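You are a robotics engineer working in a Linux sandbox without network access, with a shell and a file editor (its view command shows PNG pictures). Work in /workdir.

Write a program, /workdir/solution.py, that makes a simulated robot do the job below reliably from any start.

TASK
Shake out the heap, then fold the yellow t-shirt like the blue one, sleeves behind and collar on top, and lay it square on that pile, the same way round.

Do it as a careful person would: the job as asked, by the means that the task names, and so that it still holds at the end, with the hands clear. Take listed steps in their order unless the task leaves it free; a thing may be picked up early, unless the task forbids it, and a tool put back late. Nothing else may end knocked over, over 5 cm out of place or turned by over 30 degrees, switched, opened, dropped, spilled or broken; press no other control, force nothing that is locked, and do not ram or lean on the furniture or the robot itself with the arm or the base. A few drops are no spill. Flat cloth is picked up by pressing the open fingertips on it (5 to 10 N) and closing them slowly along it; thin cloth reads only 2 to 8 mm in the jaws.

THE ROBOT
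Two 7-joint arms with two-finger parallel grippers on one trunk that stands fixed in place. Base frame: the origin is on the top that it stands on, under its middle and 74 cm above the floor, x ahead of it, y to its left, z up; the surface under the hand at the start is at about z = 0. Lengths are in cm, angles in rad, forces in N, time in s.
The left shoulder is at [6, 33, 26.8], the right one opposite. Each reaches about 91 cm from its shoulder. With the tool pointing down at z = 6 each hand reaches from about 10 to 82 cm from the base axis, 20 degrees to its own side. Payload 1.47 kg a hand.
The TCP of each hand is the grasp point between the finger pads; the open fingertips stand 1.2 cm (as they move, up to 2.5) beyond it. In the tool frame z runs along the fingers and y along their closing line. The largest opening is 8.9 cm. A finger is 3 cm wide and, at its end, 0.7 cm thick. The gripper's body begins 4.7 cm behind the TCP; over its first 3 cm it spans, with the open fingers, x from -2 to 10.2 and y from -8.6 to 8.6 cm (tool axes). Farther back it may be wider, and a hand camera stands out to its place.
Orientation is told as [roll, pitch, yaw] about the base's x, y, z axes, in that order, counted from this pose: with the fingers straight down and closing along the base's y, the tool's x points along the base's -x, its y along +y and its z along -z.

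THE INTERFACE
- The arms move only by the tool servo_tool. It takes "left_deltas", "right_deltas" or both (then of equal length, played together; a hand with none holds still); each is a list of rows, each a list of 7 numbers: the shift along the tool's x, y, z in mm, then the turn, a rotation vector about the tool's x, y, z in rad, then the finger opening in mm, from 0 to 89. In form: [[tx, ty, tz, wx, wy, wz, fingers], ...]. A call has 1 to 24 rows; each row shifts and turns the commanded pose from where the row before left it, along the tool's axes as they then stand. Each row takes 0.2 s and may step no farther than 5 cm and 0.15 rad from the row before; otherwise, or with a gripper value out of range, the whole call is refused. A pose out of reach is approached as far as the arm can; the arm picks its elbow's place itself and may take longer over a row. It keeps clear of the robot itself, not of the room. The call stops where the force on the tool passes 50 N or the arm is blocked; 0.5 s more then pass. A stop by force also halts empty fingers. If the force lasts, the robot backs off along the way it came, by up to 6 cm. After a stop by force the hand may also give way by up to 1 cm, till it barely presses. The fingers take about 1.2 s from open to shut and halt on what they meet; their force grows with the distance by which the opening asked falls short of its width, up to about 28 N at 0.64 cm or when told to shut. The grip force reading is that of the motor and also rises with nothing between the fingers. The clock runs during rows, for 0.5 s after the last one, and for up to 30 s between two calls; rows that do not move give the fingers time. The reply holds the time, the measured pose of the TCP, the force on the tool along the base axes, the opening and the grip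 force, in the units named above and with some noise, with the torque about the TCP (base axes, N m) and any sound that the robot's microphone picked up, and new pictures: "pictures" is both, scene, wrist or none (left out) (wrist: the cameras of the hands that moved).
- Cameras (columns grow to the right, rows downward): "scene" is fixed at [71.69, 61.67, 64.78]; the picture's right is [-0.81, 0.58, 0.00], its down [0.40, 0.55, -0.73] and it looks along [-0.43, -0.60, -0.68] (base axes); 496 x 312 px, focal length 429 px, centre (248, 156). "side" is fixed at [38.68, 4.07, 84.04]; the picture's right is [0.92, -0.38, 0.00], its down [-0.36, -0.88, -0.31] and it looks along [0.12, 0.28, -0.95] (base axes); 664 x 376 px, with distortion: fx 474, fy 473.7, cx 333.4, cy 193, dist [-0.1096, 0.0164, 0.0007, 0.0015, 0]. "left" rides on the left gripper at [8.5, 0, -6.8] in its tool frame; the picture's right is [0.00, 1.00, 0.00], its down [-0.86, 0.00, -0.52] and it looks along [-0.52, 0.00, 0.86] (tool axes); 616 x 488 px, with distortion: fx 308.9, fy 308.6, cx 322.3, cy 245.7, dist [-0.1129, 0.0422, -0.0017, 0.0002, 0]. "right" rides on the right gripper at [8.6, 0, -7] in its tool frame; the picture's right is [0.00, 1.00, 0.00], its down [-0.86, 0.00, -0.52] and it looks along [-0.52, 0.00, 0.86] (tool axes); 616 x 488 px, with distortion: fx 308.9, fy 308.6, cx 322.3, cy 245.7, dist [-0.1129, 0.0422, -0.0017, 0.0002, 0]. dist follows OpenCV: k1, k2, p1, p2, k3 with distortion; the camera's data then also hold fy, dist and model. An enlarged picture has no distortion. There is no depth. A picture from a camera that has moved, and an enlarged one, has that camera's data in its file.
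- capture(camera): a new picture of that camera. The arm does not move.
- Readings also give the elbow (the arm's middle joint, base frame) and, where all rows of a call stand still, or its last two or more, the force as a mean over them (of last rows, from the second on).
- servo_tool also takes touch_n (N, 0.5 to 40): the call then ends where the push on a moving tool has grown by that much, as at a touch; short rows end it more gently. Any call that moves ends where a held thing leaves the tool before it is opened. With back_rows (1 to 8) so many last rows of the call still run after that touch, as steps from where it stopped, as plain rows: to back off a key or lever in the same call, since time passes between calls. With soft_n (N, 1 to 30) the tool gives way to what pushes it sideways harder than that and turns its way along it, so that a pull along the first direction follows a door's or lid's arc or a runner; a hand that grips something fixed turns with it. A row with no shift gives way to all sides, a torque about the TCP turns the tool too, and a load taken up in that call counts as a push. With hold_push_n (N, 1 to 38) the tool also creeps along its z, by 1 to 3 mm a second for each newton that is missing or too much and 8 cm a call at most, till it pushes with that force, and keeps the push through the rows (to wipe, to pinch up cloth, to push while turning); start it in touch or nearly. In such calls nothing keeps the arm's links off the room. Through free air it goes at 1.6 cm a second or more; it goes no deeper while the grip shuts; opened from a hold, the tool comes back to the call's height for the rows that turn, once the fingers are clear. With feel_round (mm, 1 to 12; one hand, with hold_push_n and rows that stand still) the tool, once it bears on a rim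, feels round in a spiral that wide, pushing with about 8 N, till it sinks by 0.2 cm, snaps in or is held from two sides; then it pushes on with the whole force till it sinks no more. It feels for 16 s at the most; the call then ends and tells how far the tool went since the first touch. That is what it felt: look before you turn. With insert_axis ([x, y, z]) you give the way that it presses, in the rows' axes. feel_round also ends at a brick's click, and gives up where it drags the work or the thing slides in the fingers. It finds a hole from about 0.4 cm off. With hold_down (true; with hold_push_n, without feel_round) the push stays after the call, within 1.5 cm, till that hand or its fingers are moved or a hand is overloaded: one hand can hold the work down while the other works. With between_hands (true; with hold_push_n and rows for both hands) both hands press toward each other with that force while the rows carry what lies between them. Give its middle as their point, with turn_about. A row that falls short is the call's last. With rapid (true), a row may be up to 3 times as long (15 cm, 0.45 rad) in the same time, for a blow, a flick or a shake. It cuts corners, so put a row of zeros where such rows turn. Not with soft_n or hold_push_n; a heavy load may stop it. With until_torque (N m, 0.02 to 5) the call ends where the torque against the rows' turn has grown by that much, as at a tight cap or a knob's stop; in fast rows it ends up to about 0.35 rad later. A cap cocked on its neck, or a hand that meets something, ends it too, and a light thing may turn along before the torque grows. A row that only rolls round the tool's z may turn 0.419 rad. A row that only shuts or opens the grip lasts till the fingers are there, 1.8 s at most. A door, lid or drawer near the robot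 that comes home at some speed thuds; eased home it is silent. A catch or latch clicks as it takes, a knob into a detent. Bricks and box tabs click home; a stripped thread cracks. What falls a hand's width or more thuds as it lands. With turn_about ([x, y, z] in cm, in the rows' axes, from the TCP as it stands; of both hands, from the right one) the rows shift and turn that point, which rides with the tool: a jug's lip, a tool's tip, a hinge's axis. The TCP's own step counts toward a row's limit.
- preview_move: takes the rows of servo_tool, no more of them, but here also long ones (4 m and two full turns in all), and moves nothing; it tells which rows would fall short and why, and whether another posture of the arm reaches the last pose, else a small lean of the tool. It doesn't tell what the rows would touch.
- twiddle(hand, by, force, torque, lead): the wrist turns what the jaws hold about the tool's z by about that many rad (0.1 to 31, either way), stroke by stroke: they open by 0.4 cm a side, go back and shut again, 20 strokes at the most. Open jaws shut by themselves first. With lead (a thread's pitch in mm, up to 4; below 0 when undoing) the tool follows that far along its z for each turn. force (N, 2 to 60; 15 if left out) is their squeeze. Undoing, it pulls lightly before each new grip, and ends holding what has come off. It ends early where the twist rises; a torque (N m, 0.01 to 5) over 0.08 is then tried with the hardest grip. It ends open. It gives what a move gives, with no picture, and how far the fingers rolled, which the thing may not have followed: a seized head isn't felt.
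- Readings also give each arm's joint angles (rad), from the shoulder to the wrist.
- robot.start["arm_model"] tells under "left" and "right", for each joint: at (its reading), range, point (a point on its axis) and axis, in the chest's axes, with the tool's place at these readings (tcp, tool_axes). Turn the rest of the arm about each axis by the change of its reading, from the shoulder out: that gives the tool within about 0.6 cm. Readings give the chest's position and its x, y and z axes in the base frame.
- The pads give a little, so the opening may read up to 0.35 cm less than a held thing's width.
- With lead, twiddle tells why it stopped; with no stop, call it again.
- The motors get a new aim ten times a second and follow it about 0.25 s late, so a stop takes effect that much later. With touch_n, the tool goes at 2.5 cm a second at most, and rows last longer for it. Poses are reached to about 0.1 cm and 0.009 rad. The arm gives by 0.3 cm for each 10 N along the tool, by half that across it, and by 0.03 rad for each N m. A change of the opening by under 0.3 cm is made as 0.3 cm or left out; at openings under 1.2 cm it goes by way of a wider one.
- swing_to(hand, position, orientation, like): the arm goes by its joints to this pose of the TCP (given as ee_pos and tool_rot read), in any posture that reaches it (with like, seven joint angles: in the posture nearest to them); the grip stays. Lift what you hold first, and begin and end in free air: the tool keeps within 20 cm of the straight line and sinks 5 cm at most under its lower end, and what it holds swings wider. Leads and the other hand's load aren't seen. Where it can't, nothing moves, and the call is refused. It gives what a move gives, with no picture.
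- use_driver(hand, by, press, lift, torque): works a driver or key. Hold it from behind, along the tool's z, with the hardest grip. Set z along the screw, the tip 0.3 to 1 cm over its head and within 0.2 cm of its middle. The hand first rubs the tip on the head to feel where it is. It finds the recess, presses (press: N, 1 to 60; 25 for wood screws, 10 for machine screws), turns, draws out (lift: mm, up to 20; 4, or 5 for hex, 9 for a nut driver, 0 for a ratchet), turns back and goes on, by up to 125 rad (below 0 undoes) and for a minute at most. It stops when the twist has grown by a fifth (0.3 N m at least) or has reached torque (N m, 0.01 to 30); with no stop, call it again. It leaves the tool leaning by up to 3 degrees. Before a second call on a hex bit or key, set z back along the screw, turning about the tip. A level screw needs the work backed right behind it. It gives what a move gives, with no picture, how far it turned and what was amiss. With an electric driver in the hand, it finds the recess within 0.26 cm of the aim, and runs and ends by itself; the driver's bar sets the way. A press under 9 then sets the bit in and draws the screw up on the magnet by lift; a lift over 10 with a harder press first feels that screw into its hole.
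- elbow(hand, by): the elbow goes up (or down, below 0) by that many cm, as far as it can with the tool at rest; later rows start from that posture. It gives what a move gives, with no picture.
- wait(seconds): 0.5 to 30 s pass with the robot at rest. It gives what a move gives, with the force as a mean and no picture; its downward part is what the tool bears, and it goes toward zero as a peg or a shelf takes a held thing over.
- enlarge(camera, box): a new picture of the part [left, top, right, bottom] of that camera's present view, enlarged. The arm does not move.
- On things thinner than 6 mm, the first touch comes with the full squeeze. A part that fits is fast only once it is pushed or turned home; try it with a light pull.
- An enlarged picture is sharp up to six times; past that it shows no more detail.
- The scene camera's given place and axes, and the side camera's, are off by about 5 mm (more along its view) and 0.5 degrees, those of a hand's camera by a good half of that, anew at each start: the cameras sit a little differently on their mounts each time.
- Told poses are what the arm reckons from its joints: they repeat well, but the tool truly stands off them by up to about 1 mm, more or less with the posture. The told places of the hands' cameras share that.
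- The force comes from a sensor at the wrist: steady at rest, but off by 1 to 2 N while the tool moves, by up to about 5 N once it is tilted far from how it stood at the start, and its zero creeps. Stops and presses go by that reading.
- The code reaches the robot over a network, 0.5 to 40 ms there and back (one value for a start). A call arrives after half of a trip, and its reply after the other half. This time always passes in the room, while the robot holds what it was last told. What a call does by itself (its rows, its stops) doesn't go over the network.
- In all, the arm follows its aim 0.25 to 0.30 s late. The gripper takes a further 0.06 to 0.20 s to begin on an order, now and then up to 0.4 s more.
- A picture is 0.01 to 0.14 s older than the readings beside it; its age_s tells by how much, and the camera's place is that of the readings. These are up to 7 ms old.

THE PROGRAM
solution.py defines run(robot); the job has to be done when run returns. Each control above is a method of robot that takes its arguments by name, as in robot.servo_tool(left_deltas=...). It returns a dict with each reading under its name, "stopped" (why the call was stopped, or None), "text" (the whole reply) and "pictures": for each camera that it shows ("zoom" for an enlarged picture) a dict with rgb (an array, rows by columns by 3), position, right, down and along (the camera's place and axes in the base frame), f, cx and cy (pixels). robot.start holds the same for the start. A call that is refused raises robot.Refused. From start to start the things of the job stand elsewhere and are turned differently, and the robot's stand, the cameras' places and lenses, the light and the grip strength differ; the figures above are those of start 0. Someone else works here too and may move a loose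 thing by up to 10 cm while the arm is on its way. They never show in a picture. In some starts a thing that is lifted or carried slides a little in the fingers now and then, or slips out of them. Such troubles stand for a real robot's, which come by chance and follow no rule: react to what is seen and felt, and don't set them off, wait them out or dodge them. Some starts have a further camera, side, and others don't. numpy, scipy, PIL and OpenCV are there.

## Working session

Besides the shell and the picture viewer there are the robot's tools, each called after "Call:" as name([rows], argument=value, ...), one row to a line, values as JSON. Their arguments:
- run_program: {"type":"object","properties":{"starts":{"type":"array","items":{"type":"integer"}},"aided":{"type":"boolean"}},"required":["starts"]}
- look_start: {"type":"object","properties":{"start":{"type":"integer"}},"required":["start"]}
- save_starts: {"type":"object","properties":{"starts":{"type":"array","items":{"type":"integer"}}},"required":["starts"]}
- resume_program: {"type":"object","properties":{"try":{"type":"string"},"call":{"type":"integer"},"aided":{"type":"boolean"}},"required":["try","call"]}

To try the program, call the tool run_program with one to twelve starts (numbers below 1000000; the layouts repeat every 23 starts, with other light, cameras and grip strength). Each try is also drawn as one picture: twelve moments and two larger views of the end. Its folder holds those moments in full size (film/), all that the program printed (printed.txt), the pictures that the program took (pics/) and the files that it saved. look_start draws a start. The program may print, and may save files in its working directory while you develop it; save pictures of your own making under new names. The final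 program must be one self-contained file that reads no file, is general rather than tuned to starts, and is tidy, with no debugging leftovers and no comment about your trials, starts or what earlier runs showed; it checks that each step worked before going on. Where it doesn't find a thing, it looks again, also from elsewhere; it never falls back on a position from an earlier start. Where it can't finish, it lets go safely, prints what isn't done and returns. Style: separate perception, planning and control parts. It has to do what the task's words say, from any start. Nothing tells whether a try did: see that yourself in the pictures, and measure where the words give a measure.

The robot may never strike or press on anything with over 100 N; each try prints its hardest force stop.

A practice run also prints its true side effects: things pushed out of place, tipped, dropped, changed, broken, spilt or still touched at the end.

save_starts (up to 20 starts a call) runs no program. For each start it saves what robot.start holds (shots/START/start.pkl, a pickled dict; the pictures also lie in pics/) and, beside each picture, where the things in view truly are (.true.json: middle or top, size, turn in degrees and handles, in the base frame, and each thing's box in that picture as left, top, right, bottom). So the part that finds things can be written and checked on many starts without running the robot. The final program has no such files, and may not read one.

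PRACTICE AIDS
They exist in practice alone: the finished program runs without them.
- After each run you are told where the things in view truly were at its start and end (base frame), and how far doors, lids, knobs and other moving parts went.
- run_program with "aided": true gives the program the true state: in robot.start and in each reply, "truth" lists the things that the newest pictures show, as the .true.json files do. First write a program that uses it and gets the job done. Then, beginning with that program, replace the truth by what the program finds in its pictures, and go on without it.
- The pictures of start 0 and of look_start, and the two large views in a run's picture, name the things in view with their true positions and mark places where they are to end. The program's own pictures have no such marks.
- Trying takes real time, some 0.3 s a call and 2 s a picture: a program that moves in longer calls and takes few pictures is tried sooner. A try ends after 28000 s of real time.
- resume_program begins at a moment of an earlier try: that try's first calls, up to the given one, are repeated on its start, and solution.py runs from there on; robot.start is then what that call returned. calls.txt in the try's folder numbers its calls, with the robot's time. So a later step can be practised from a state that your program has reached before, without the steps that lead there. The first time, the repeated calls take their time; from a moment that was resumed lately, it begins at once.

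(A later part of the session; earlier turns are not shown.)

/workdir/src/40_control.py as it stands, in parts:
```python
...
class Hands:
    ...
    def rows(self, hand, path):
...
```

Call:
run_program(starts=[0,1,2,3,4,5,6,7,8,9,10,11], aided=true)

```text
start 0: the program ran to its end; ended at 142 s after 54 calls; force stops 0; side effects: none; picture: runs/007_start0/film.png
truly, at the start (base frame, cm): yellow t-shirt middle [55.0, 26.9, 3.2], its own corners (two of the hem, then the upper outer ends) [[47.2, 27.6, 0.1], [54.4, 27.3, 0.1], [58.4, 16.3, 0.1], [50.8, 35.3, 0.1]], the middle of its top edge [63.0, 23.3, 0.5], 20% lying open
truly, at the end (base frame, cm): yellow t-shirt middle [39.6, -3.7, 0.5], its own corners (two of the hem, then the upper outer ends) [[57.6, -19.2, 1.9], [55.8, 12.1, 0.7], [28.2, 18.5, 0.4], [27.5, -20.9, 1.6]], the middle of its top edge [22.8, -4.0, 0.2], 84% lying open; folded blue t-shirt middle [26.9, -49.3, 3.1], turned -99.0 degrees; folded green t-shirt middle [27.1, -50.0, 1.0], turned -100.0 degrees; checked napkin middle [54.8, -50.4, 2.2], its own corners [[63.6, -44.7, 0.1], [57.5, -55.5, 0.1], [56.9, -58.0, 0.1], [44.1, -38.5, 0.1]], 26% lying open

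start 1: the program ran to its end; ended at 154 s after 53 calls; force stops 0; side effects: none; picture: runs/007_start1/film.png
truly, at the start (base frame, cm): yellow t-shirt middle [50.1, 25.8, 3.2], its own corners (two of the hem, then the upper outer ends) [[42.6, 23.3, 0.1], [49.4, 25.9, 0.1], [57.5, 17.5, 0.1], [42.9, 31.8, 0.1]], the middle of its top edge [58.8, 25.7, 0.5], 21% lying open
truly, at the end (base frame, cm): yellow t-shirt middle [46.3, -11.4, 1.0], its own corners (two of the hem, then the upper outer ends) [[57.8, 9.9, 2.4], [61.6, -14.5, 1.5], [29.9, -14.4, 0.1], [42.8, -12.4, 3.5]], the middle of its top edge [38.4, -11.1, 1.0], 44% lying open; folded blue t-shirt middle [27.6, -50.2, 3.1], turned -82.0 degrees; folded green t-shirt middle [28.0, -49.5, 1.0], turned -82.0 degrees; checked napkin middle [54.8, -50.4, 2.2], its own corners [[63.7, -44.6, 0.1], [57.5, -55.5, 0.1], [56.9, -58.0, 0.1], [44.1, -38.5, 0.1]], 26% lying open

start 2: the program ran to its end; ended at 142 s after 53 calls; force stops 0; side effects: none; picture: runs/007_start2/film.png
truly, at the start (base frame, cm): yellow t-shirt middle [58.9, 17.8, 3.2], its own corners (two of the hem, then the upper outer ends) [[51.5, 14.8, 0.1], [58.1, 17.9, 0.1], [66.7, 10.0, 0.1], [51.2, 23.3, 0.1]], the middle of its top edge [67.6, 18.3, 0.5], 21% lying open
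truly, at the end (base frame, cm): yellow t-shirt middle [40.6, -1.9, 0.6], its own corners (two of the hem, then the upper outer ends) [[56.7, 12.9, 2.5], [56.3, -17.5, 2.0], [28.9, -24.2, 1.3], [29.6, 17.1, 1.0]], the middle of its top edge [22.1, -0.7, 0.7], 81% lying open; folded blue t-shirt middle [28.2, -49.1, 3.1], turned -90.0 degrees; folded green t-shirt middle [28.5, -49.1, 1.0], turned -91.0 degrees; checked napkin middle [54.8, -50.4, 2.2], its own corners [[63.6, -44.7, 0.1], [57.5, -55.5, 0.1], [56.9, -58.0, 0.1], [44.1, -38.5, 0.1]], 26% lying open

start 3: the program ran to its end; ended at 141 s after 54 calls; force stops 0; side effects: none; picture: runs/007_start3/film.png
truly, at the start (base frame, cm): yellow t-shirt middle [59.3, 19.9, 3.2], its own corners (two of the hem, then the upper outer ends) [[51.7, 22.3, 0.1], [58.8, 20.5, 0.1], [60.5, 9.0, 0.1], [56.8, 29.1, 0.1]], the middle of its top edge [66.4, 14.9, 0.5], 21% lying open
truly, at the end (base frame, cm): yellow t-shirt middle [40.9, -2.8, 0.4], its own corners (two of the hem, then the upper outer ends) [[57.4, -18.9, 0.8], [55.5, 12.1, 1.3], [31.5, 20.7, 0.4], [30.6, -26.7, 0.5]], the middle of its top edge [21.8, -2.4, 0.2], 87% lying open; folded blue t-shirt middle [28.4, -48.9, 3.1], turned -89.0 degrees; folded green t-shirt middle [28.7, -48.8, 1.0], turned -90.0 degrees; checked napkin middle [54.8, -50.4, 2.2], its own corners [[63.6, -44.7, 0.1], [57.5, -55.5, 0.1], [56.9, -58.0, 0.1], [44.1, -38.5, 0.1]], 26% lying open

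start 4: the program crashed; ended at 46 s after 20 calls; force stops 1, the hardest at 50 N; side effects: none; picture: runs/007_start4/film.png
truly, at the start (base frame, cm): yellow t-shirt middle [65.7, 32.2, 3.2], its own corners (two of the hem, then the upper outer ends) [[57.8, 32.7, 0.1], [65.1, 32.6, 0.1], [69.4, 21.7, 0.1], [61.3, 40.5, 0.1]], the middle of its top edge [73.8, 28.8, 0.5], 21% lying open
truly, at the end (base frame, cm): yellow t-shirt middle [65.7, 32.2, 3.2], its own corners (two of the hem, then the upper outer ends) [[57.8, 32.7, 0.1], [65.1, 32.6, 0.1], [69.4, 21.7, 0.1], [61.3, 40.5, 0.1]], the middle of its top edge [73.8, 28.8, 0.5], 21% lying open
Traceback (most recent call last):
  File "solution.py", line 528, in run
    H.move({hand: Pose(at((min(p[0], 55) - 3, p[1]), 20)), oth: park(oth)}, {hand: Pose(at((38, yc + sg * 5), 36), tool_axes((0.25, -sg * 0.35, -0.9), at(towards(-sg * 1.0), 1)))}, {hand: Pose(at((36, yc - sg * 12), 56), RH)})
    ~~~~~~^^^^^^^^^^^^^^^^^^^^^^^^^^^^^^^^^^^^^^^^^^^^^^^^^^^^^^^^^^^^^^^^^^^^^^^^^^^^^^^^^^^^^^^^^^^^^^^^^^^^^^^^^^^^^^^^^^^^^^^^^^^^^^^^^^^^^^^^^^^^^^^^^^^^^^^^^^^^^^^^^^^^^^^^^^^^^^^^^^^^^^^^^^^^^^^^^^^^^^^^^^^^^^^^^^^^^^^^
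  File "solution.py", line 368, in move
    return self.play(self.paths(legs, step), **options)
           ~~~~~~~~~^^^^^^^^^^^^^^^^^^^^^^^^^^^^^^^^^^^
  File "solution.py", line 334, in play
    stopped = self.call("servo_tool", **rows, **options)["stopped"]
              ~~~~~~~~~^^^^^^^^^^^^^^^^^^^^^^^^^^^^^^^^^
  File "solution.py", line 400, in _logged
    rep = _call(s, control, **a)
  File "solution.py", line 306, in call
    reply = getattr(self.robot, control)(**arguments)
Refused: row 1 steps farther than a row can; nothing moved

start 5: the program ran to its end; ended at 121 s after 44 calls; force stops 0; side effects: none; picture: runs/007_start5/film.png
truly, at the start (base frame, cm): yellow t-shirt middle [64.4, 26.9, 3.2], its own corners (two of the hem, then the upper outer ends) [[56.7, 28.8, 0.1], [63.8, 27.4, 0.1], [66.1, 16.0, 0.1], [61.4, 35.9, 0.1]], the middle of its top edge [71.7, 22.2, 0.5], 21% lying open
truly, at the end (base frame, cm): yellow t-shirt middle [40.4, 0.9, 0.6], its own corners (two of the hem, then the upper outer ends) [[56.3, -14.3, 1.9], [56.8, 15.6, 2.9], [28.5, 13.9, 1.3], [30.4, -22.3, 1.3]], the middle of its top edge [23.8, 1.5, 0.2], 81% lying open; folded blue t-shirt middle [31.6, -44.6, 3.1], turned -92.0 degrees; folded green t-shirt middle [31.9, -44.8, 1.0], turned -93.0 degrees; checked napkin middle [59.8, -45.4, 2.2], its own corners [[68.7, -39.6, 0.1], [62.5, -50.5, 0.1], [61.9, -53.0, 0.1], [49.1, -33.5, 0.1]], 26% lying open

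start 6: the program crashed; ended at 88 s after 37 calls; force stops 2, the hardest at 50 N; side effects: none; picture: runs/007_start6/film.png
truly, at the start (base frame, cm): yellow t-shirt middle [61.7, 38.1, 3.2], its own corners (two of the hem, then the upper outer ends) [[53.9, 37.4, 0.1], [61.1, 38.4, 0.1], [67.1, 28.4, 0.1], [56.0, 45.6, 0.1]], the middle of its top edge [70.2, 36.2, 0.5], 20% lying open
truly, at the end (base frame, cm): yellow t-shirt middle [61.7, 38.1, 3.2], its own corners (two of the hem, then the upper outer ends) [[53.9, 37.4, 0.1], [61.1, 38.4, 0.1], [67.1, 28.4, 0.1], [56.6, 45.5, 0.1]], the middle of its top edge [70.2, 36.2, 0.5], 20% lying open
Traceback (most recent call last):
  File "solution.py", line 549, in run
    pick_pair(H, oc[0] + 2 * d[0], oc[1] + 2 * d[1], heading(d[0]), heading(d[1]), V)
    ~~~~~~~~~^^^^^^^^^^^^^^^^^^^^^^^^^^^^^^^^^^^^^^^^^^^^^^^^^^^^^^^^^^^^^^^^^^^^^^^^
  File "solution.py", line 504, in pick_pair
    pinch(H, spots, variant=variant)
    ~~~~~^^^^^^^^^^^^^^^^^^^^^^^^^^^
  File "solution.py", line 459, in pinch
    H.move({h: Pose(at(p, 11), R, w) for h, (p, R) in spots.items()}, {**{h: Pose(at(p, z + 1.2), R, w) for h, (p, R) in spots.items()}, "step": 3}, {**{h: Pose(at(p, z + 0.1), R, w) for h, (p, R) in spots.items()}, "step": 0.6})
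    ~~~~~~^^^^^^^^^^^^^^^^^^^^^^^^^^^^^^^^^^^^^^^^^^^^^^^^^^^^^^^^^^^^^^^^^^^^^^^^^^^^^^^^^^^^^^^^^^^^^^^^^^^^^^^^^^^^^^^^^^^^^^^^^^^^^^^^^^^^^^^^^^^^^^^^^^^^^^^^^^^^^^^^^^^^^^^^^^^^^^^^^^^^^^^^^^^^^^^^^^^^^^^^^^^^^^^^^^^^^^^^^^^
  File "solution.py", line 368, in move
    return self.play(self.paths(legs, step), **options)
           ~~~~~~~~~^^^^^^^^^^^^^^^^^^^^^^^^^^^^^^^^^^^
  File "solution.py", line 334, in play
    stopped = self.call("servo_tool", **rows, **options)["stopped"]
              ~~~~~~~~~^^^^^^^^^^^^^^^^^^^^^^^^^^^^^^^^^
  File "solution.py", line 400, in _logged
    rep = _call(s, control, **a)
  File "solution.py", line 306, in call
    reply = getattr(self.robot, control)(**arguments)
Refused: row 1 steps farther than a row can; nothing moved

start 7: the program ran to its end; ended at 116 s after 43 calls; force stops 0; side effects: none; picture: runs/007_start7/film.png
truly, at the start (base frame, cm): yellow t-shirt middle [58.0, 17.6, 3.2], its own corners (two of the hem, then the upper outer ends) [[50.2, 19.4, 0.1], [57.4, 18.1, 0.1], [59.9, 6.7, 0.1], [54.9, 26.5, 0.1]], the middle of its top edge [65.3, 13.0, 0.5], 21% lying open
truly, at the end (base frame, cm): yellow t-shirt middle [46.6, -2.4, 1.1], its own corners (two of the hem, then the upper outer ends) [[55.5, -13.7, 2.5], [35.6, -17.6, 0.2], [28.4, 11.3, 0.9], [47.1, -1.0, 2.1]], the middle of its top edge [40.8, 7.8, 1.1], 54% lying open; folded blue t-shirt middle [28.7, -50.0, 3.1], turned -90.0 degrees; folded green t-shirt middle [29.0, -49.9, 1.0], turned -90.0 degrees; checked napkin middle [54.8, -50.4, 2.2], its own corners [[63.6, -44.7, 0.1], [57.5, -55.5, 0.1], [56.9, -58.0, 0.1], [44.1, -38.5, 0.1]], 26% lying open

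start 8: the program crashed; ended at 115 s after 47 calls; force stops 2, the hardest at 50 N; side effects: none; picture: runs/007_start8/film.png
truly, at the start (base frame, cm): yellow t-shirt middle [58.5, 34.7, 3.2], its own corners (two of the hem, then the upper outer ends) [[50.7, 33.1, 0.1], [57.8, 35.0, 0.1], [64.8, 25.7, 0.1], [51.9, 41.5, 0.1]], the middle of its top edge [67.1, 33.8, 0.5], 21% lying open
truly, at the end (base frame, cm): yellow t-shirt middle [58.5, 34.7, 3.2], its own corners (two of the hem, then the upper outer ends) [[50.7, 33.1, 0.1], [57.8, 35.0, 0.1], [64.8, 25.7, 0.1], [51.9, 41.5, 0.1]], the middle of its top edge [67.1, 33.8, 0.5], 21% lying open
Traceback (most recent call last):
  File "solution.py", line 549, in run
    pick_pair(H, oc[0] + 2 * d[0], oc[1] + 2 * d[1], heading(d[0]), heading(d[1]), V)
    ~~~~~~~~~^^^^^^^^^^^^^^^^^^^^^^^^^^^^^^^^^^^^^^^^^^^^^^^^^^^^^^^^^^^^^^^^^^^^^^^^
  File "solution.py", line 504, in pick_pair
    pinch(H, spots, variant=variant)
    ~~~~~^^^^^^^^^^^^^^^^^^^^^^^^^^^
  File "solution.py", line 459, in pinch
    H.move({h: Pose(at(p, 11), R, w) for h, (p, R) in spots.items()}, {**{h: Pose(at(p, z + 1.2), R, w) for h, (p, R) in spots.items()}, "step": 3}, {**{h: Pose(at(p, z + 0.1), R, w) for h, (p, R) in spots.items()}, "step": 0.6})
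    ~~~~~~^^^^^^^^^^^^^^^^^^^^^^^^^^^^^^^^^^^^^^^^^^^^^^^^^^^^^^^^^^^^^^^^^^^^^^^^^^^^^^^^^^^^^^^^^^^^^^^^^^^^^^^^^^^^^^^^^^^^^^^^^^^^^^^^^^^^^^^^^^^^^^^^^^^^^^^^^^^^^^^^^^^^^^^^^^^^^^^^^^^^^^^^^^^^^^^^^^^^^^^^^^^^^^^^^^^^^^^^^^^
  File "solution.py", line 368, in move
    return self.play(self.paths(legs, step), **options)
           ~~~~~~~~~^^^^^^^^^^^^^^^^^^^^^^^^^^^^^^^^^^^
  File "solution.py", line 334, in play
    stopped = self.call("servo_tool", **rows, **options)["stopped"]
              ~~~~~~~~~^^^^^^^^^^^^^^^^^^^^^^^^^^^^^^^^^
  File "solution.py", line 400, in _logged
    rep = _call(s, control, **a)
  File "solution.py", line 306, in call
    reply = getattr(self.robot, control)(**arguments)
Refused: row 1 steps farther than a row can; nothing moved

start 9: the program ran to its end; ended at 152 s after 53 calls; force stops 0; side effects: none; picture: runs/007_start9/film.png
truly, at the start (base frame, cm): yellow t-shirt middle [54.8, 16.7, 3.2], its own corners (two of the hem, then the upper outer ends) [[47.0, 15.0, 0.1], [54.0, 16.9, 0.1], [61.1, 7.6, 0.1], [48.2, 23.5, 0.1]], the middle of its top edge [63.4, 15.7, 0.5], 20% lying open
truly, at the end (base frame, cm): yellow t-shirt middle [47.0, -3.4, 0.8], its own corners (two of the hem, then the upper outer ends) [[55.7, 11.8, 2.6], [57.2, -17.2, 2.6], [57.7, -18.7, 1.2], [28.3, 14.4, 0.5]], the middle of its top edge [34.7, -11.0, 0.3], 62% lying open; folded blue t-shirt middle [26.6, -48.6, 3.1], turned -99.0 degrees; folded green t-shirt middle [26.8, -49.3, 1.0], turned -100.0 degrees; checked napkin middle [54.8, -50.4, 2.2], its own corners [[63.7, -44.6, 0.1], [57.5, -55.5, 0.1], [56.9, -58.0, 0.1], [44.1, -38.5, 0.1]], 26% lying open

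start 10: the program ran to its end; ended at 140 s after 55 calls; force stops 4, the hardest at 50 N; side effects: none; picture: runs/007_start10/film.png
truly, at the start (base frame, cm): yellow t-shirt middle [59.6, 22.4, 3.2], its own corners (two of the hem, then the upper outer ends) [[51.7, 22.2, 0.1], [59.0, 22.8, 0.1], [64.3, 12.4, 0.1], [54.4, 30.3, 0.1]], the middle of its top edge [67.9, 19.9, 0.5], 20% lying open
truly, at the end (base frame, cm): yellow t-shirt middle [59.6, 22.4, 3.2], its own corners (two of the hem, then the upper outer ends) [[51.7, 22.2, 0.1], [59.0, 22.8, 0.1], [64.3, 12.4, 0.1], [54.4, 30.3, 0.1]], the middle of its top edge [67.9, 19.9, 0.5], 20% lying open; folded blue t-shirt middle [27.4, -48.8, 3.1], turned -89.0 degrees; folded green t-shirt middle [27.9, -48.7, 1.0], turned -89.0 degrees; checked napkin middle [54.8, -50.4, 2.2], its own corners [[63.6, -44.7, 0.1], [57.5, -55.5, 0.1], [56.9, -58.0, 0.1], [44.1, -38.5, 0.1]], 26% lying open

start 11: the program ran to its end; ended at 140 s after 54 calls; force stops 0; side effects: none; picture: runs/007_start11/film.png
truly, at the start (base frame, cm): yellow t-shirt middle [49.8, 25.9, 3.2], its own corners (two of the hem, then the upper outer ends) [[42.0, 27.3, 0.1], [49.3, 26.4, 0.1], [52.3, 15.1, 0.1], [46.3, 34.7, 0.1]], the middle of its top edge [57.4, 21.7, 0.5], 20% lying open
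truly, at the end (base frame, cm): yellow t-shirt middle [39.9, -2.7, 0.6], its own corners (two of the hem, then the upper outer ends) [[57.0, -17.6, 3.5], [55.5, 13.3, 2.2], [26.5, 9.1, 1.6], [29.4, -17.8, 2.6]], the middle of its top edge [21.3, -1.9, 0.2], 79% lying open; folded blue t-shirt middle [25.9, -48.8, 3.1], turned -98.0 degrees; folded green t-shirt middle [26.1, -49.5, 1.0], turned -99.0 degrees; checked napkin middle [54.8, -50.4, 2.2], its own corners [[63.6, -44.7, 0.1], [57.5, -55.5, 0.1], [56.9, -58.0, 0.1], [44.1, -38.5, 0.1]], 26% lying open
```

```bash
cd /workdir; cat > dev/rows.py <<'E'
import sys,glob,re,cv2,numpy as np
# rows.py out runprefix pattern [scale] [crop y0 y1 x0 x1] [starts]
out,pre,pat=sys.argv[1:4]; sc=float(sys.argv[4]) if len(sys.argv)>4 else 0.5
crop=[int(v) for v in sys.argv[5].split(',')] if len(sys.argv)>5 and sys.argv[5] else [30,370,80,480]
ds=sorted(glob.glob('runs/'+pre+'*'),key=lambda d:(d.split('_')[0],int(re.findall(r'start(\d+)',d)[0])))
if len(sys.argv)>6: ds=[d for d in ds if re.findall(r'start(\d+)',d)[0] in sys.argv[6].split(',')]
ims=[]
for d in ds:
    for f in sorted(glob.glob(d+'/v*.png')):
        if re.search(pat,f.split('/')[-1]):
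            im=cv2.imread(f)[crop[0]:crop[1],crop[2]:crop[3]]; im=cv2.resize(im,None,fx=sc,fy=sc,interpolation=cv2.INTER_AREA if sc<1 else cv2.INTER_CUBIC)
            cv2.putText(im,re.findall(r'start(\d+)',d)[0]+' '+f.split('/')[-1][1:-4],(3,13),0,0.45,(255,255,255),1); ims.append(im)
c=max(1,1600//ims[0].shape[1])
while len(ims)%c: ims.append(ims[0]*0)
cv2.imwrite('view/'+out+'.png',np.vstack([np.hstack(ims[i:i+c]) for i in range(0,len(ims),c)]))
E
python3 dev/rows.py a 007 'lay|tail' 0.55; cut -c1-230 runs/007_start1/log.txt
```

```text
#1 servo 6  t=1.8 w=2 r p 36.0,-22.1,30.0 F -0.4,-0.2,-0.2 w 8.87 g 0 q 0.0,-0.6,0.3,2.3,0.1,1.4,-2.9 
#2 swing 0 {'hand': 'right'} t=5.3 w=5 r p 29.0,-42.0,30.2 F 0.0,-0.7,-0.2 w 8.87 g 0 q -0.4,-1.2,-0.1,2.8,0.1,1.2,-0.5 
#3 pic right [[42.6, 23.3, 0.1], [49.4, 25.9, 0.1], [57.5, 17.5, 0.1], [42.9, 31.8, 0.1]] [58.8, 25.7, 0.5] 0.21
pile [27.89, -49.59]
#4 swing 0 {'hand': 'left'} t=8.8 w=12 l p 40.7,24.3,31.1 F -0.8,0.8,-0.3 w 8.87 g 0 q 0.2,-1.0,0.2,2.9,-0.2,0.5,0.5 
#5 pic left [[42.6, 23.3, 0.1], [49.4, 25.9, 0.1], [57.5, 17.5, 0.1], [42.9, 31.8, 0.1]] [58.8, 25.7, 0.5] 0.21
#6 servo 3  t=10.2 w=15 l p 45.8,23.5,21.3 F -0.8,0.3,-0.3 w 8.87 g 0 q 0.0,-0.5,0.2,2.8,-0.3,0.2,0.5 
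#7 pic left [[42.6, 23.3, 0.1], [49.4, 25.9, 0.1], [57.5, 17.5, 0.1], [42.9, 31.8, 0.1]] [58.8, 25.7, 0.5] 0.21
tip [41.07, 27.4] [0.91, -0.42]
#8 servo 11  t=13.9 w=56 l p 43.1,26.5,3.4 F -2.2,1.1,12.8 w 4.05 g 3 q 0.3,0.1,-0.1,2.6,0.0,0.4,-0.3 
#9 servo 6 {'hold_push_n': 7} t=21.0 w=198 l p 43.1,26.6,3.6 F 0.3,1.3,6.8 w 0.65 g 12 q 0.3,0.1,-0.1,2.6,0.0,0.5,-0.3 
#10 servo 19  t=25.4 w=274 l p 36.3,-15.6,55.9 F -0.7,-0.1,0.3 w 0.44 g 28 q 0.6,-0.3,0.4,1.9,0.1,0.5,-0.0 | r p 30.0,-40.0,30.0 F -0.3,-0.4,-0.1 w 8.87 g 0 q -0.4,-0.9,0.0,2.6,0.1,1.4,-0.4 
#11 servo 10 {'rapid': True} t=27.9 w=291 l p 36.3,-15.5,55.9 F -1.1,-0.1,0.2 w 0.44 g 28 q 0.6,-0.3,0.4,1.9,0.1,0.5,-0.0 
#12 servo 20  t=32.6 w=338 l p 39.9,23.4,4.9 F 0.2,-0.9,0.9 w 0.41 g 28 q 0.3,-0.0,-0.0,2.7,0.0,0.5,-1.3 
#13 servo 7  t=34.7 w=356 r p 35.7,-13.0,27.8 F -0.1,-0.6,-0.5 w 8.87 g 0 q -0.2,-1.0,0.7,2.6,0.6,0.9,0.2 
#14 pic right [[37.3, 4.2, 0.9], [46.7, -2.6, 1.0], [39.1, -3.9, 0.6], [32.5, 10.2, 0.1]] [40.0, 2.6, 2.4] 0.25
tail [38.6, -3.93] [0.29, 0.96] 27.32
#15 servo 16  t=38.6 w=393 r p 39.1,-1.9,2.8 F -0.2,0.1,0.0 w 4.00 g 0 q -0.1,0.5,0.8,2.3,-0.6,0.6,-0.1 
#16 servo 6 {'hold_push_n': 7} t=46.3 w=461 r p 39.3,-1.8,2.7 F -0.8,0.4,5.9 w 0.44 g 8 q -0.1,0.5,0.8,2.3,-0.6,0.6,-0.1 
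#17 servo 1  t=47.7 w=472 l p 39.9,23.4,4.9 F 0.1,-0.6,0.3 w 4.52 g 0 q 0.3,-0.0,-0.0,2.7,0.0,0.5,-1.3 
#18 servo 3  t=48.8 w=481 l p 39.9,23.4,14.1 F -0.3,-0.5,0.7 w 4.52 g 0 q 0.3,-0.3,-0.0,2.6,-0.0,0.8,-1.3 
#19 servo 24  t=54.2 w=526 l p 30.0,39.9,30.0 F 0.0,-0.5,0.3 w 8.87 g 0 q -0.2,-0.9,-0.1,2.6,-0.0,1.4,-0.3 | r p 36.0,8.4,55.6 F -0.2,-0.9,-2.0 w 0.44 g 8 q -0.1,-0.7,0.7,2.0,1.0,0.8,-0.7 
#20 servo 10 {'rapid': True} t=56.8 w=545 r p 36.0,8.4,55.7 F -0.3,-0.8,-2.2 w 0.44 g 8 q -0.1,-0.7,0.7,2.0,1.0,0.8,-0.7 
#21 servo 20  t=61.3 w=582 r p 39.8,-30.5,4.9 F -0.1,0.0,0.0 w 0.44 g 8 q -0.5,-0.1,0.6,2.7,0.1,0.5,-1.6 
#22 servo 9  t=63.6 w=602 l p 35.9,5.9,27.9 F -0.4,-0.1,-0.1 w 8.87 g 0 q -0.1,-0.8,0.8,2.5,0.4,0.8,0.5 
#23 pic left [[36.7, 17.3, 0.2], [30.0, -1.3, 0.2], [39.9, -32.2, 3.2], [40.5, 13.7, 0.1]] [41.2, -11.7, 0.9] 0.37
tail [37.4, 17.8] [0.3, -0.95] 48.4
#24 servo 16  t=67.5 w=637 l p 38.0,15.8,2.8 F -0.2,-0.3,1.2 w 3.96 g 0 q 0.0,0.1,0.5,2.6,-0.1,0.4,-0.7 
#25 servo 6 {'hold_push_n': 7} t=71.1 w=678 l p 38.1,15.7,2.8 F 0.4,-0.4,7.2 w 0.53 g 28 q 0.0,0.1,0.5,2.6,-0.1,0.4,-0.7 
#26 servo 9  t=73.4 w=709 l p 32.0,18.9,36.7 F 0.2,-0.4,-0.2 w 0.53 g 28 q 0.1,-0.6,0.3,2.2,0.2,1.6,-1.0 | r p 32.0,-25.9,37.0 F 0.3,-0.1,-0.3 w 0.44 g 8 q -0.4,-0.8,0.4,2.2,0.3,1.7,-1.6 
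#27 servo 13 {'touch_n': 2.5} t=75.6 w=731 l p 32.0,21.8,36.7 F -0.2,-2.9,0.0 w 0.53 g 28 q 0.1,-0.7,0.2,2.2,0.1,1.6,-1.1 | r p 32.1,-28.9,37.0 F -0.2,1.6,-0.6 w 0.44 g 8 q -0.4,-0.8,0.3,2.2,0.2,1.7,-1.7 STOP stopped in row 8 (lef
span 50.13
#28 servo 1  t=76.4 w=738 l p 30.0,21.5,37.0 F 0.1,-2.2,-0.1 w 0.53 g 28 q 0.1,-0.7,0.2,2.2,0.1,1.6,-1.0 | r p 30.0,-28.6,37.0 F 0.1,1.4,-0.3 w 0.44 g 8 q -0.4,-0.8,0.3,2.3,0.2,1.7,-1.7 
#29 servo 10 {'rapid': True} t=78.9 w=765 l p 30.0,21.4,37.0 F 0.0,-2.2,-0.6 w 0.53 g 28 q 0.1,-0.7,0.2,2.2,0.1,1.6,-1.0 | r p 30.1,-28.6,37.1 F -0.2,1.2,-0.5 w 0.44 g 7 q -0.4,-0.8,0.3,2.3,0.2,1.7,-1.7 
#30 servo 19  t=83.3 w=814 l p 54.0,21.4,3.1 F -0.2,-2.0,1.8 w 0.53 g 28 q -0.1,0.4,0.3,2.2,-0.2,0.6,-0.9 | r p 54.0,-28.5,3.0 F -0.4,1.3,1.5 w 0.44 g 8 q -0.6,0.5,0.7,2.2,-0.5,0.6,-1.1 
#31 servo 1  t=84.8 w=834 l p 53.9,21.5,3.0 F 0.2,-0.3,0.2 w 4.52 g 0 q -0.1,0.4,0.3,2.2,-0.2,0.6,-0.9 | r p 54.0,-28.6,2.9 F 0.2,-0.2,0.0 w 4.44 g 0 q -0.6,0.5,0.7,2.2,-0.5,0.6,-1.1 
#32 servo 21  t=89.6 w=848 l p 33.5,-3.6,44.1 F -0.3,0.6,-0.5 w 8.87 g 0 q -0.3,-0.6,1.0,1.8,0.2,1.4,0.7 | r p 30.0,-40.0,30.1 F -0.1,-0.4,0.1 w 8.87 g 0 q -1.1,-1.1,0.5,2.5,0.5,1.5,-0.8 
#33 pic left [[53.1, 23.6, 1.1], [38.1, 2.0, 1.2], [54.7, -27.5, 1.7], [53.6, 18.7, 0.5]] [44.8, -5.7, 0.2] 0.37
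#34 servo 18  t=94.7 w=869 l p 52.2,17.3,3.3 F -0.5,-2.2,7.2 w 4.08 g 1 q -0.5,0.6,0.9,2.1,-0.7,0.7,1.4 | r p 54.5,-25.6,2.6 F 0.0,-0.6,0.2 w 4.00 g 0 q -0.7,0.6,0.9,2.1,-0.7,0.7,-1.0 
#35 servo 6 {'hold_push_n': 7} t=102.2 w=965 l p 52.3,17.4,3.5 F 0.2,-1.8,6.9 w 0.48 g 8 q -0.5,0.6,0.9,2.1,-0.7,0.7,1.4 | r p 54.6,-25.5,2.6 F 0.0,0.2,6.9 w 0.44 g 28 q -0.7,0.6,0.9,2.1,-0.7,0.7,-1.0 
#36 servo 11  t=105.3 w=991 l p 32.1,16.8,36.8 F 0.2,-0.8,-0.4 w 0.44 g 7 q -0.5,-0.8,0.6,2.1,0.4,1.7,0.6 | r p 31.9,-24.3,36.6 F 0.0,0.1,-0.6 w 0.44 g 28 q -2.0,0.8,2.7,2.2,-0.3,1.7,-0.9 
#37 servo 12 {'touch_n': 2.5} t=107.3 w=1004 l p 32.0,19.4,36.8 F 0.2,-2.8,0.0 w 0.48 g 8 q -0.5,-0.8,0.6,2.2,0.4,1.7,0.6 | r p 32.0,-26.7,36.6 F -0.1,1.8,-0.4 w 0.44 g 28 q -2.0,0.9,2.6,2.2,-0.4,1.7,-0.9 STOP stopped in row 7 (ri
span 45.56
#38 servo 1  t=108.0 w=1010 l p 30.1,19.2,37.0 F 0.1,-2.3,-0.2 w 0.48 g 8 q -0.4,-0.9,0.5,2.2,0.4,1.7,0.6 | r p 29.9,-26.4,37.0 F 0.4,1.4,-0.3 w 0.44 g 28 q -2.0,0.9,2.7,2.2,-0.4,1.8,-0.8 
#39 servo 10 {'rapid': True} t=110.6 w=1034 l p 30.1,19.2,37.0 F 0.0,-1.8,-0.1 w 0.44 g 7 q -0.4,-0.9,0.5,2.2,0.4,1.7,0.6 | r p 29.9,-26.4,36.9 F -0.4,1.5,-0.7 w 0.44 g 28 q -2.0,0.9,2.7,2.2,-0.4,1.8,-0.8 
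#40 servo 19  t=114.9 w=1064 l p 54.1,19.1,3.2 F -0.8,-2.0,3.0 w 0.44 g 8 q -1.9,-0.7,2.1,2.1,0.9,0.8,0.2 | r p 54.1,-26.3,3.0 F -0.3,1.2,0.2 w 0.44 g 28 q -0.8,0.6,0.9,2.1,-0.7,0.7,-1.0 
#41 servo 1  t=116.5 w=1074 l p 54.1,19.0,3.1 F 0.0,-0.4,0.4 w 4.44 g 0 q -1.9,-0.7,2.1,2.1,0.9,0.8,0.2 | r p 54.0,-26.3,3.0 F -0.2,-0.1,-0.1 w 4.44 g 0 q -0.8,0.6,0.9,2.1,-0.7,0.7,-1.0 
#42 servo 21  t=121.3 w=1081 l p 33.2,-3.7,44.1 F -0.1,0.0,-0.4 w 8.87 g 0 q -0.5,-0.8,1.0,1.8,0.5,1.4,0.5 | r p 29.9,-40.0,30.0 F 0.0,-0.3,0.2 w 8.87 g 0 q -2.6,1.1,2.6,2.5,-0.5,1.6,0.3 
#43 pic left [[54.8, 25.8, 0.4], [40.5, 6.2, 1.4], [54.6, -26.8, 1.4], [24.1, 8.5, 0.1]] [35.3, -15.3, 0.2] 0.68
#44 servo 18  t=125.6 w=1089 l p 55.0,23.8,2.7 F 0.3,-0.6,1.2 w 3.96 g 0 q -0.5,0.6,0.7,2.1,-0.6,0.7,-0.9 | r p 40.4,6.2,2.8 F -0.5,-0.4,0.6 w 4.05 g 0 q -1.8,-0.5,2.6,2.0,0.4,0.7,0.6 
#45 servo 6 {'hold_push_n': 7} t=133.0 w=1140 l p 55.1,23.6,2.7 F -0.3,-0.9,7.2 w 0.41 g 8 q -0.5,0.6,0.7,2.1,-0.6,0.7,-0.9 | r p 40.6,6.3,2.7 F 0.4,-0.1,6.8 w 0.24 g 28 q -1.8,-0.5,2.6,2.0,0.4,0.7,0.6 
#46 servo 13  t=136.9 w=1168 l p 32.2,7.0,43.8 F 0.3,-0.5,0.3 w 0.41 g 8 q -0.6,-0.6,0.8,1.7,0.5,1.8,-0.5 | r p 32.0,-14.1,43.7 F -0.1,-0.1,-0.7 w 0.24 g 28 q -1.7,0.6,2.6,1.9,-0.3,1.8,0.3 
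#47 servo 13 {'touch_n': 2.5} t=138.6 w=1176 l p 32.3,8.6,43.8 F 0.0,-2.9,0.1 w 0.41 g 7 q -0.5,-0.6,0.8,1.7,0.4,1.8,-0.5 | r p 32.0,-15.6,43.6 F 0.0,2.3,-0.4 w 0.24 g 28 q -1.7,0.6,2.6,1.9,-0.3,1.8,0.3 STOP stopped in row 6 (righ
span 23.63
#48 servo 1  t=139.3 w=1180 l p 30.0,8.2,44.1 F 0.0,-2.5,0.2 w 0.41 g 7 q -0.5,-0.7,0.8,1.8,0.5,1.9,-0.5 | r p 30.0,-15.4,44.0 F -0.3,1.3,-0.3 w 0.24 g 28 q -1.7,0.6,2.7,1.9,-0.3,1.8,0.3 
#49 servo 10 {'rapid': True} t=141.9 w=1197 l p 30.0,8.3,44.0 F 0.3,-2.1,0.1 w 0.41 g 8 q -0.5,-0.7,0.8,1.8,0.5,1.9,-0.5 | r p 30.0,-15.4,44.0 F -0.1,1.7,-0.3 w 0.24 g 28 q -1.7,0.6,2.7,1.9,-0.3,1.8,0.3 
#50 servo 21  t=146.7 w=1234 l p 58.0,8.3,3.0 F -1.0,-1.8,4.0 w 0.41 g 7 q -1.9,-1.0,2.1,1.7,1.0,1.1,-0.9 | r p 57.9,-15.3,3.1 F -0.6,2.0,2.5 w 0.24 g 28 q -2.1,-0.7,2.3,1.9,0.7,0.9,-0.8 
#51 servo 1  t=149.9 w=1261 l p 58.0,8.3,3.1 F 0.0,0.0,1.3 w 4.44 g 0 q -1.9,-1.0,2.1,1.7,1.0,1.0,-0.9 | r p 57.9,-15.5,3.0 F 0.3,-0.3,1.4 w 4.44 g 0 q -2.1,-0.7,2.3,1.9,0.7,0.9,-0.8 
#52 servo 17  t=154.1 w=1275 l p 33.3,-3.7,43.9 F -0.3,0.1,-0.4 w 8.87 g 0 q -0.7,-1.1,0.9,1.7,0.7,1.6,0.3 | r p 29.9,-39.9,29.9 F -0.4,-0.4,-0.2 w 8.87 g 0 q -2.5,1.1,2.6,2.5,-0.5,1.6,0.3 
#53 pic left [[57.8, 9.9, 2.4], [61.6, -14.5, 1.5], [29.9, -14.4, 0.1], [42.8, -12.4, 3.5]] [38.4, -11.1, 1.0] 0.44
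```

View /workdir/view/a.png

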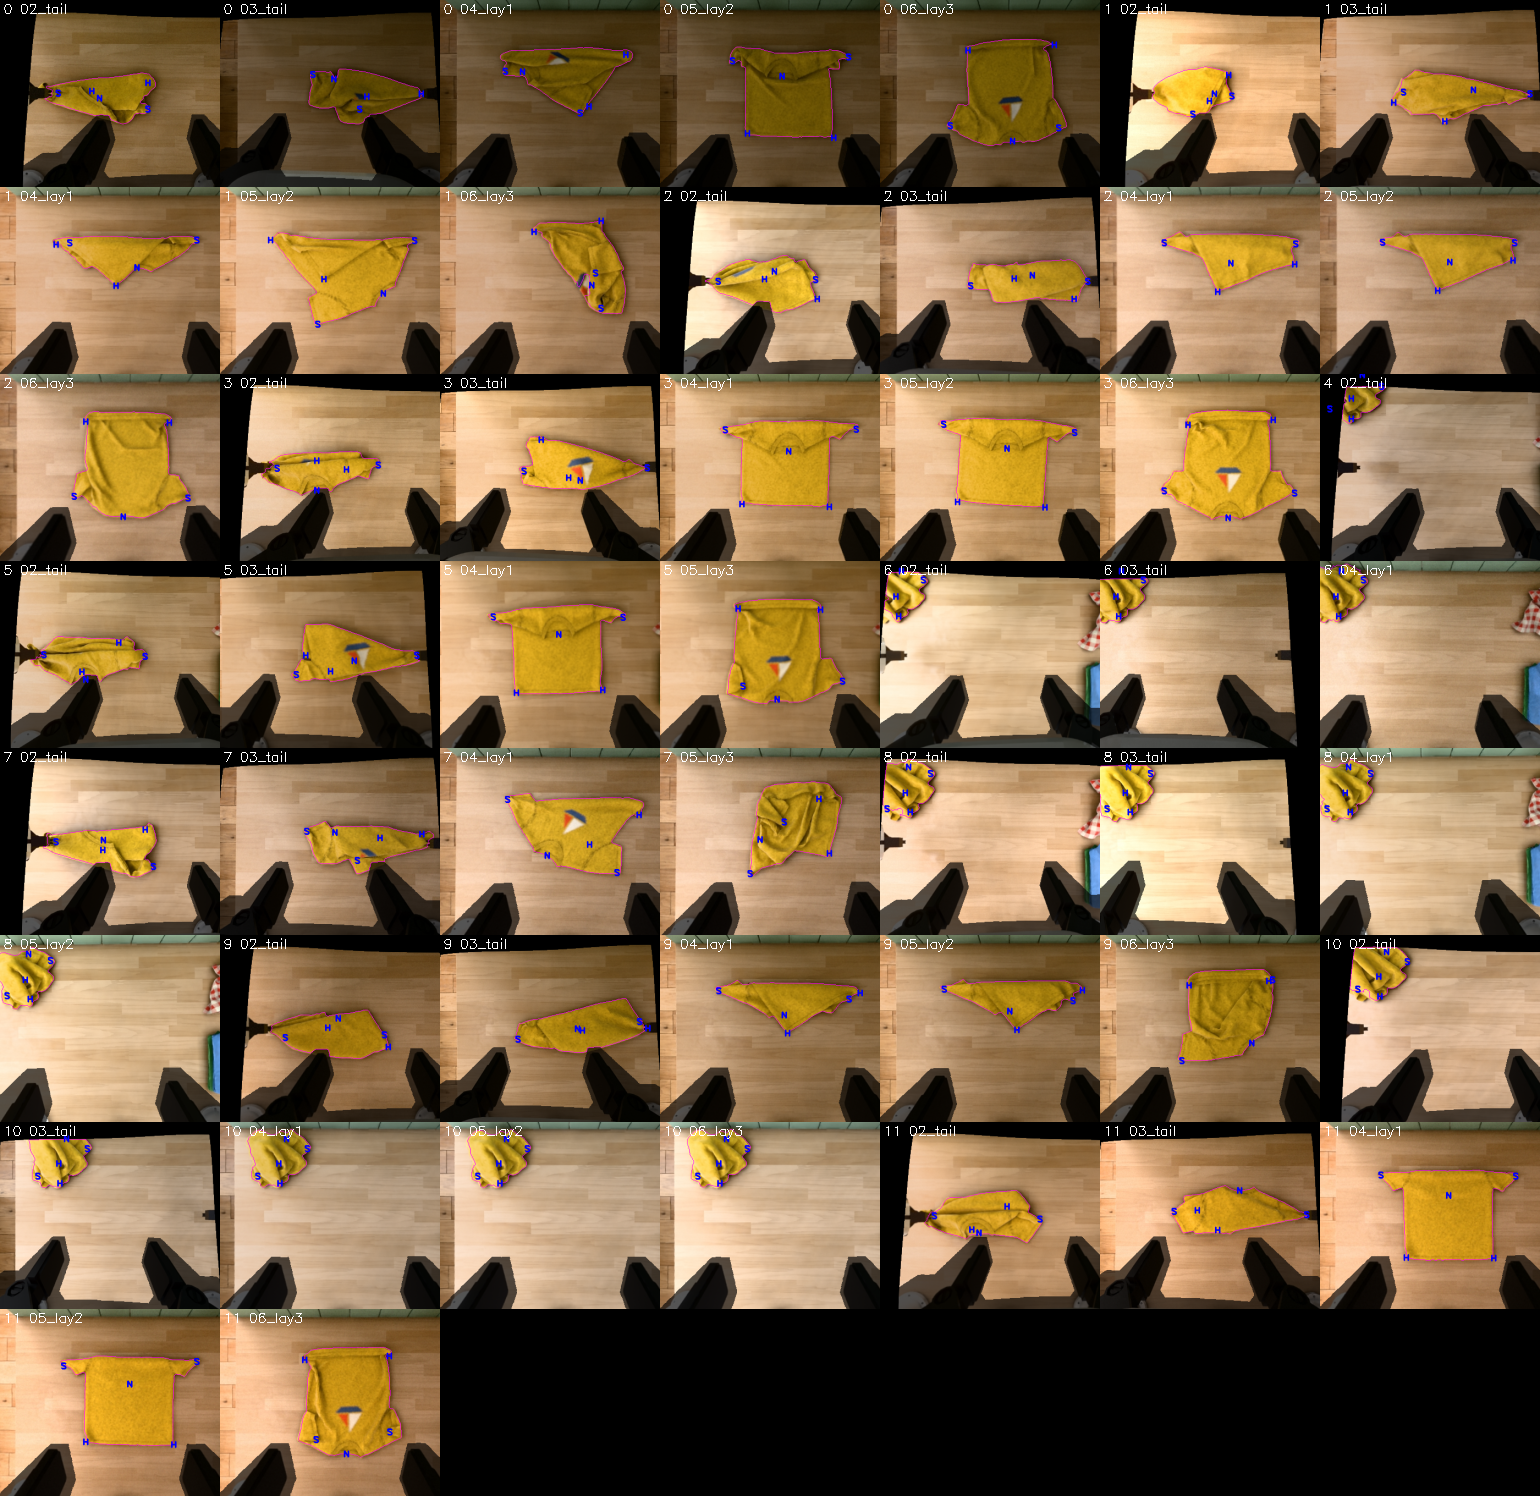

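```bash
cd /workdir; for s in 4 6 8 10; do echo == $s; grep -A3 -m1 '^tip' runs/007_start$s/log.txt | cut -c1-260; done; for s in 0 3 11 7 2 1 5 9; do echo "== $s V=$((s%4))"; awk '/hold_push/{print prev; print; getline; print} {prev=$0}' runs/007_start$s/log.txt | sed -E 's/ q [-0-9.,]+//g; s/ p [-0-9.]+,[-0-9.]+,/ z /g; s/w=[0-9]+//; s/F [-0-9.]+,[-0-9.]+,/F/g; s/servo//' | grep hold_push | cut -c1-150; done; python3 dev/rows.py a 007 'heap' 0.8 10,200,20,270
```

```text
== 4
tip [69.4, 20.22] [0.13, 0.99]
#8 servo 19  t=15.4 w=23 l p 69.5,22.1,9.9 F -2.6,-0.3,0.0 w 3.96 g 0 q 0.0,0.7,0.2,1.4,-0.2,1.0,-1.4 STOP stopped in row 17 (left hand): the force on the tool passed its limit at 50 N (the readings are from after the
     ! stops so far: 1, the hardest at 50 N
#9 servo 4 {'hold_push_n': 7} t=17.4 w=25 l p 69.6,22.1,9.1 F 0.2,-0.5,0.4 w 0.00 g 18 q 0.0,0.7,0.2,1.4,-0.2,1.0,-1.4 
== 6
tip [67.2, 27.27] [-0.02, 1.0]
#8 servo 18  t=13.9 w=21 l p 65.1,30.9,12.8 F -3.6,0.5,1.9 w 4.00 g 0 q 0.3,0.4,-0.3,1.8,0.2,0.8,-1.4 STOP stopped in row 13 (left hand): the force on the tool passed its limit at 50 N (the readings are from after the
     ! stops so far: 1, the hardest at 50 N
#9 servo 6 {'hold_push_n': 7} t=16.8 w=24 l p 65.3,30.9,11.5 F 0.1,0.4,-0.1 w 0.00 g 18 q 0.3,0.5,-0.3,1.8,0.2,0.8,-1.4 
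== 8
tip [64.6, 24.07] [-0.04, 1.0]
#8 servo 18  t=14.0 w=21 l p 64.4,26.2,10.9 F -1.8,-0.1,-0.4 w 4.03 g 0 q 0.3,0.5,-0.2,1.7,0.1,0.9,-1.5 STOP stopped in row 15 (left hand): the force on the tool passed its limit at 50 N (the readings are from after the
     ! stops so far: 1, the hardest at 50 N
#9 servo 4 {'hold_push_n': 7} t=16.0 w=24 l p 64.4,26.3,10.0 F -0.1,0.0,0.0 w 0.00 g 19 q 0.3,0.5,-0.2,1.7,0.1,0.9,-1.5 
== 10
tip [64.6, 10.81] [0.03, 1.0]
#8 servo 18  t=14.1 w=23 l p 64.5,12.8,10.3 F -0.5,-0.1,0.3 w 4.04 g 0 q -0.0,0.7,0.5,1.6,-0.4,1.0,-1.0 STOP stopped in row 15 (left hand): the force on the tool passed its limit at 50 N (the readings are from after the
     ! stops so far: 1, the hardest at 50 N
#9 servo 6 {'hold_push_n': 7} t=16.6 w=26 l p 64.5,12.7,8.9 F 0.3,0.0,-0.1 w 0.00 g 21 q -0.0,0.7,0.5,1.6,-0.4,1.0,-1.0 
== 0 V=0
#9  4 {'hold_push_n': 7} t=19.6  l z 2.7 F7.4 w 0.48 g 27 
#16  4 {'hold_push_n': 7} t=40.1  r z 2.8 F6.7 w 0.77 g 24 
#26  4 {'hold_push_n': 7} t=65.1  l z 2.8 F7.8 w 0.48 g 17 
#36  4 {'hold_push_n': 7} t=95.0  l z 2.9 F6.1 w 0.36 g 28 | r z 2.8 F6.0 w 0.44 g 7 
#46  4 {'hold_push_n': 7} t=124.4  l z 2.8 F5.2 w 0.41 g 5 | r z 2.7 F6.7 w 0.44 g 7 
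== 3 V=3
#9  4 {'hold_push_n': 7} t=20.1  l z 2.7 F7.3 w 0.48 g 28 
#16  4 {'hold_push_n': 7} t=40.7  r z 2.8 F5.3 w 0.48 g 28 
#26  4 {'hold_push_n': 7} t=65.9  l z 2.7 F7.6 w 0.39 g 28 
#36  4 {'hold_push_n': 7} t=91.5  l z 2.5 F6.0 w 0.53 g 28 | r z 2.8 F6.1 w 0.44 g 28 
#46  4 {'hold_push_n': 7} t=122.5  l z 2.7 F5.8 w 0.23 g 11 | r z 2.7 F7.0 w 0.44 g 8 
== 11 V=3
#9  4 {'hold_push_n': 7} t=16.9  l z 2.7 F6.7 w 0.50 g 17 
#16  4 {'hold_push_n': 7} t=40.9  r z 2.7 F7.2 w 0.47 g 8 
#26  4 {'hold_push_n': 7} t=66.0  l z 2.7 F7.1 w 0.40 g 28 
#36  4 {'hold_push_n': 7} t=92.0  l z 2.7 F6.9 w 0.47 g 27 | r z 2.6 F6.5 w 0.50 g 28 
#46  4 {'hold_push_n': 7} t=121.7  l z 2.7 F4.8 w 0.29 g 5 | r z 2.7 F6.2 w 0.47 g 4 
== 7 V=3
#9  4 {'hold_push_n': 7} t=17.2  l z 2.7 F6.2 w 0.43 g 28 
#16  4 {'hold_push_n': 7} t=37.0  r z 3.1 F6.9 w 0.55 g 28 
#25  4 {'hold_push_n': 7} t=65.6  l z 2.7 F9.2 w 0.41 g 8 
#35  4 {'hold_push_n': 7} t=96.9  l z 2.8 F7.9 w 0.31 g 8 | r z 3.1 F7.1 w 0.53 g 17 
== 2 V=2
#9  6 {'hold_push_n': 7} t=15.8  l z 2.9 F7.8 w 0.68 g 16 
#16  6 {'hold_push_n': 7} t=37.2  r z 2.8 F6.8 w 0.53 g 28 
#25  6 {'hold_push_n': 7} t=65.4  l z 2.7 F6.9 w 0.47 g 7 
#35  6 {'hold_push_n': 7} t=93.3  l z 2.6 F6.8 w 0.45 g 28 | r z 2.7 F6.7 w 0.72 g 26 
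#45  6 {'hold_push_n': 7} t=122.5  l z 2.7 F7.5 w 0.45 g 7 | r z 2.7 F6.8 w 0.33 g 6 
== 1 V=1
#9  6 {'hold_push_n': 7} t=21.0  l z 3.6 F6.8 w 0.65 g 12 
#16  6 {'hold_push_n': 7} t=46.3  r z 2.7 F5.9 w 0.44 g 8 
#25  6 {'hold_push_n': 7} t=71.1  l z 2.8 F7.2 w 0.53 g 28 
#35  6 {'hold_push_n': 7} t=102.2  l z 3.5 F6.9 w 0.48 g 8 | r z 2.6 F6.9 w 0.44 g 28 
#45  6 {'hold_push_n': 7} t=133.0  l z 2.7 F7.2 w 0.41 g 8 | r z 2.7 F6.8 w 0.24 g 28 
== 5 V=1
#9  6 {'hold_push_n': 7} t=20.5  l z 2.7 F6.7 w 0.44 g 28 
#16  6 {'hold_push_n': 7} t=43.2  r z 2.7 F7.2 w 0.48 g 28 
#26  6 {'hold_push_n': 7} t=73.7  l z 2.7 F8.8 w 0.64 g 12 
#36  6 {'hold_push_n': 7} t=101.3  l z 2.7 F5.7 w 0.23 g 28 | r z 2.7 F6.9 w 0.39 g 28 
== 9 V=1
#9  6 {'hold_push_n': 7} t=23.8  l z 3.2 F6.9 w 0.40 g 8 
#16  6 {'hold_push_n': 7} t=45.0  r z 2.8 F6.4 w 0.49 g 28 
#25  6 {'hold_push_n': 7} t=73.6  l z 2.7 F8.6 w 0.43 g 9 
#35  6 {'hold_push_n': 7} t=104.8  l z 2.7 F7.1 w 0.40 g 28 | r z 3.3 F6.7 w 0.69 g 11 
#45  6 {'hold_push_n': 7} t=132.5  l z 2.6 F7.6 w 0.40 g 28 | r z 2.8 F7.0 w 0.40 g 28 
```

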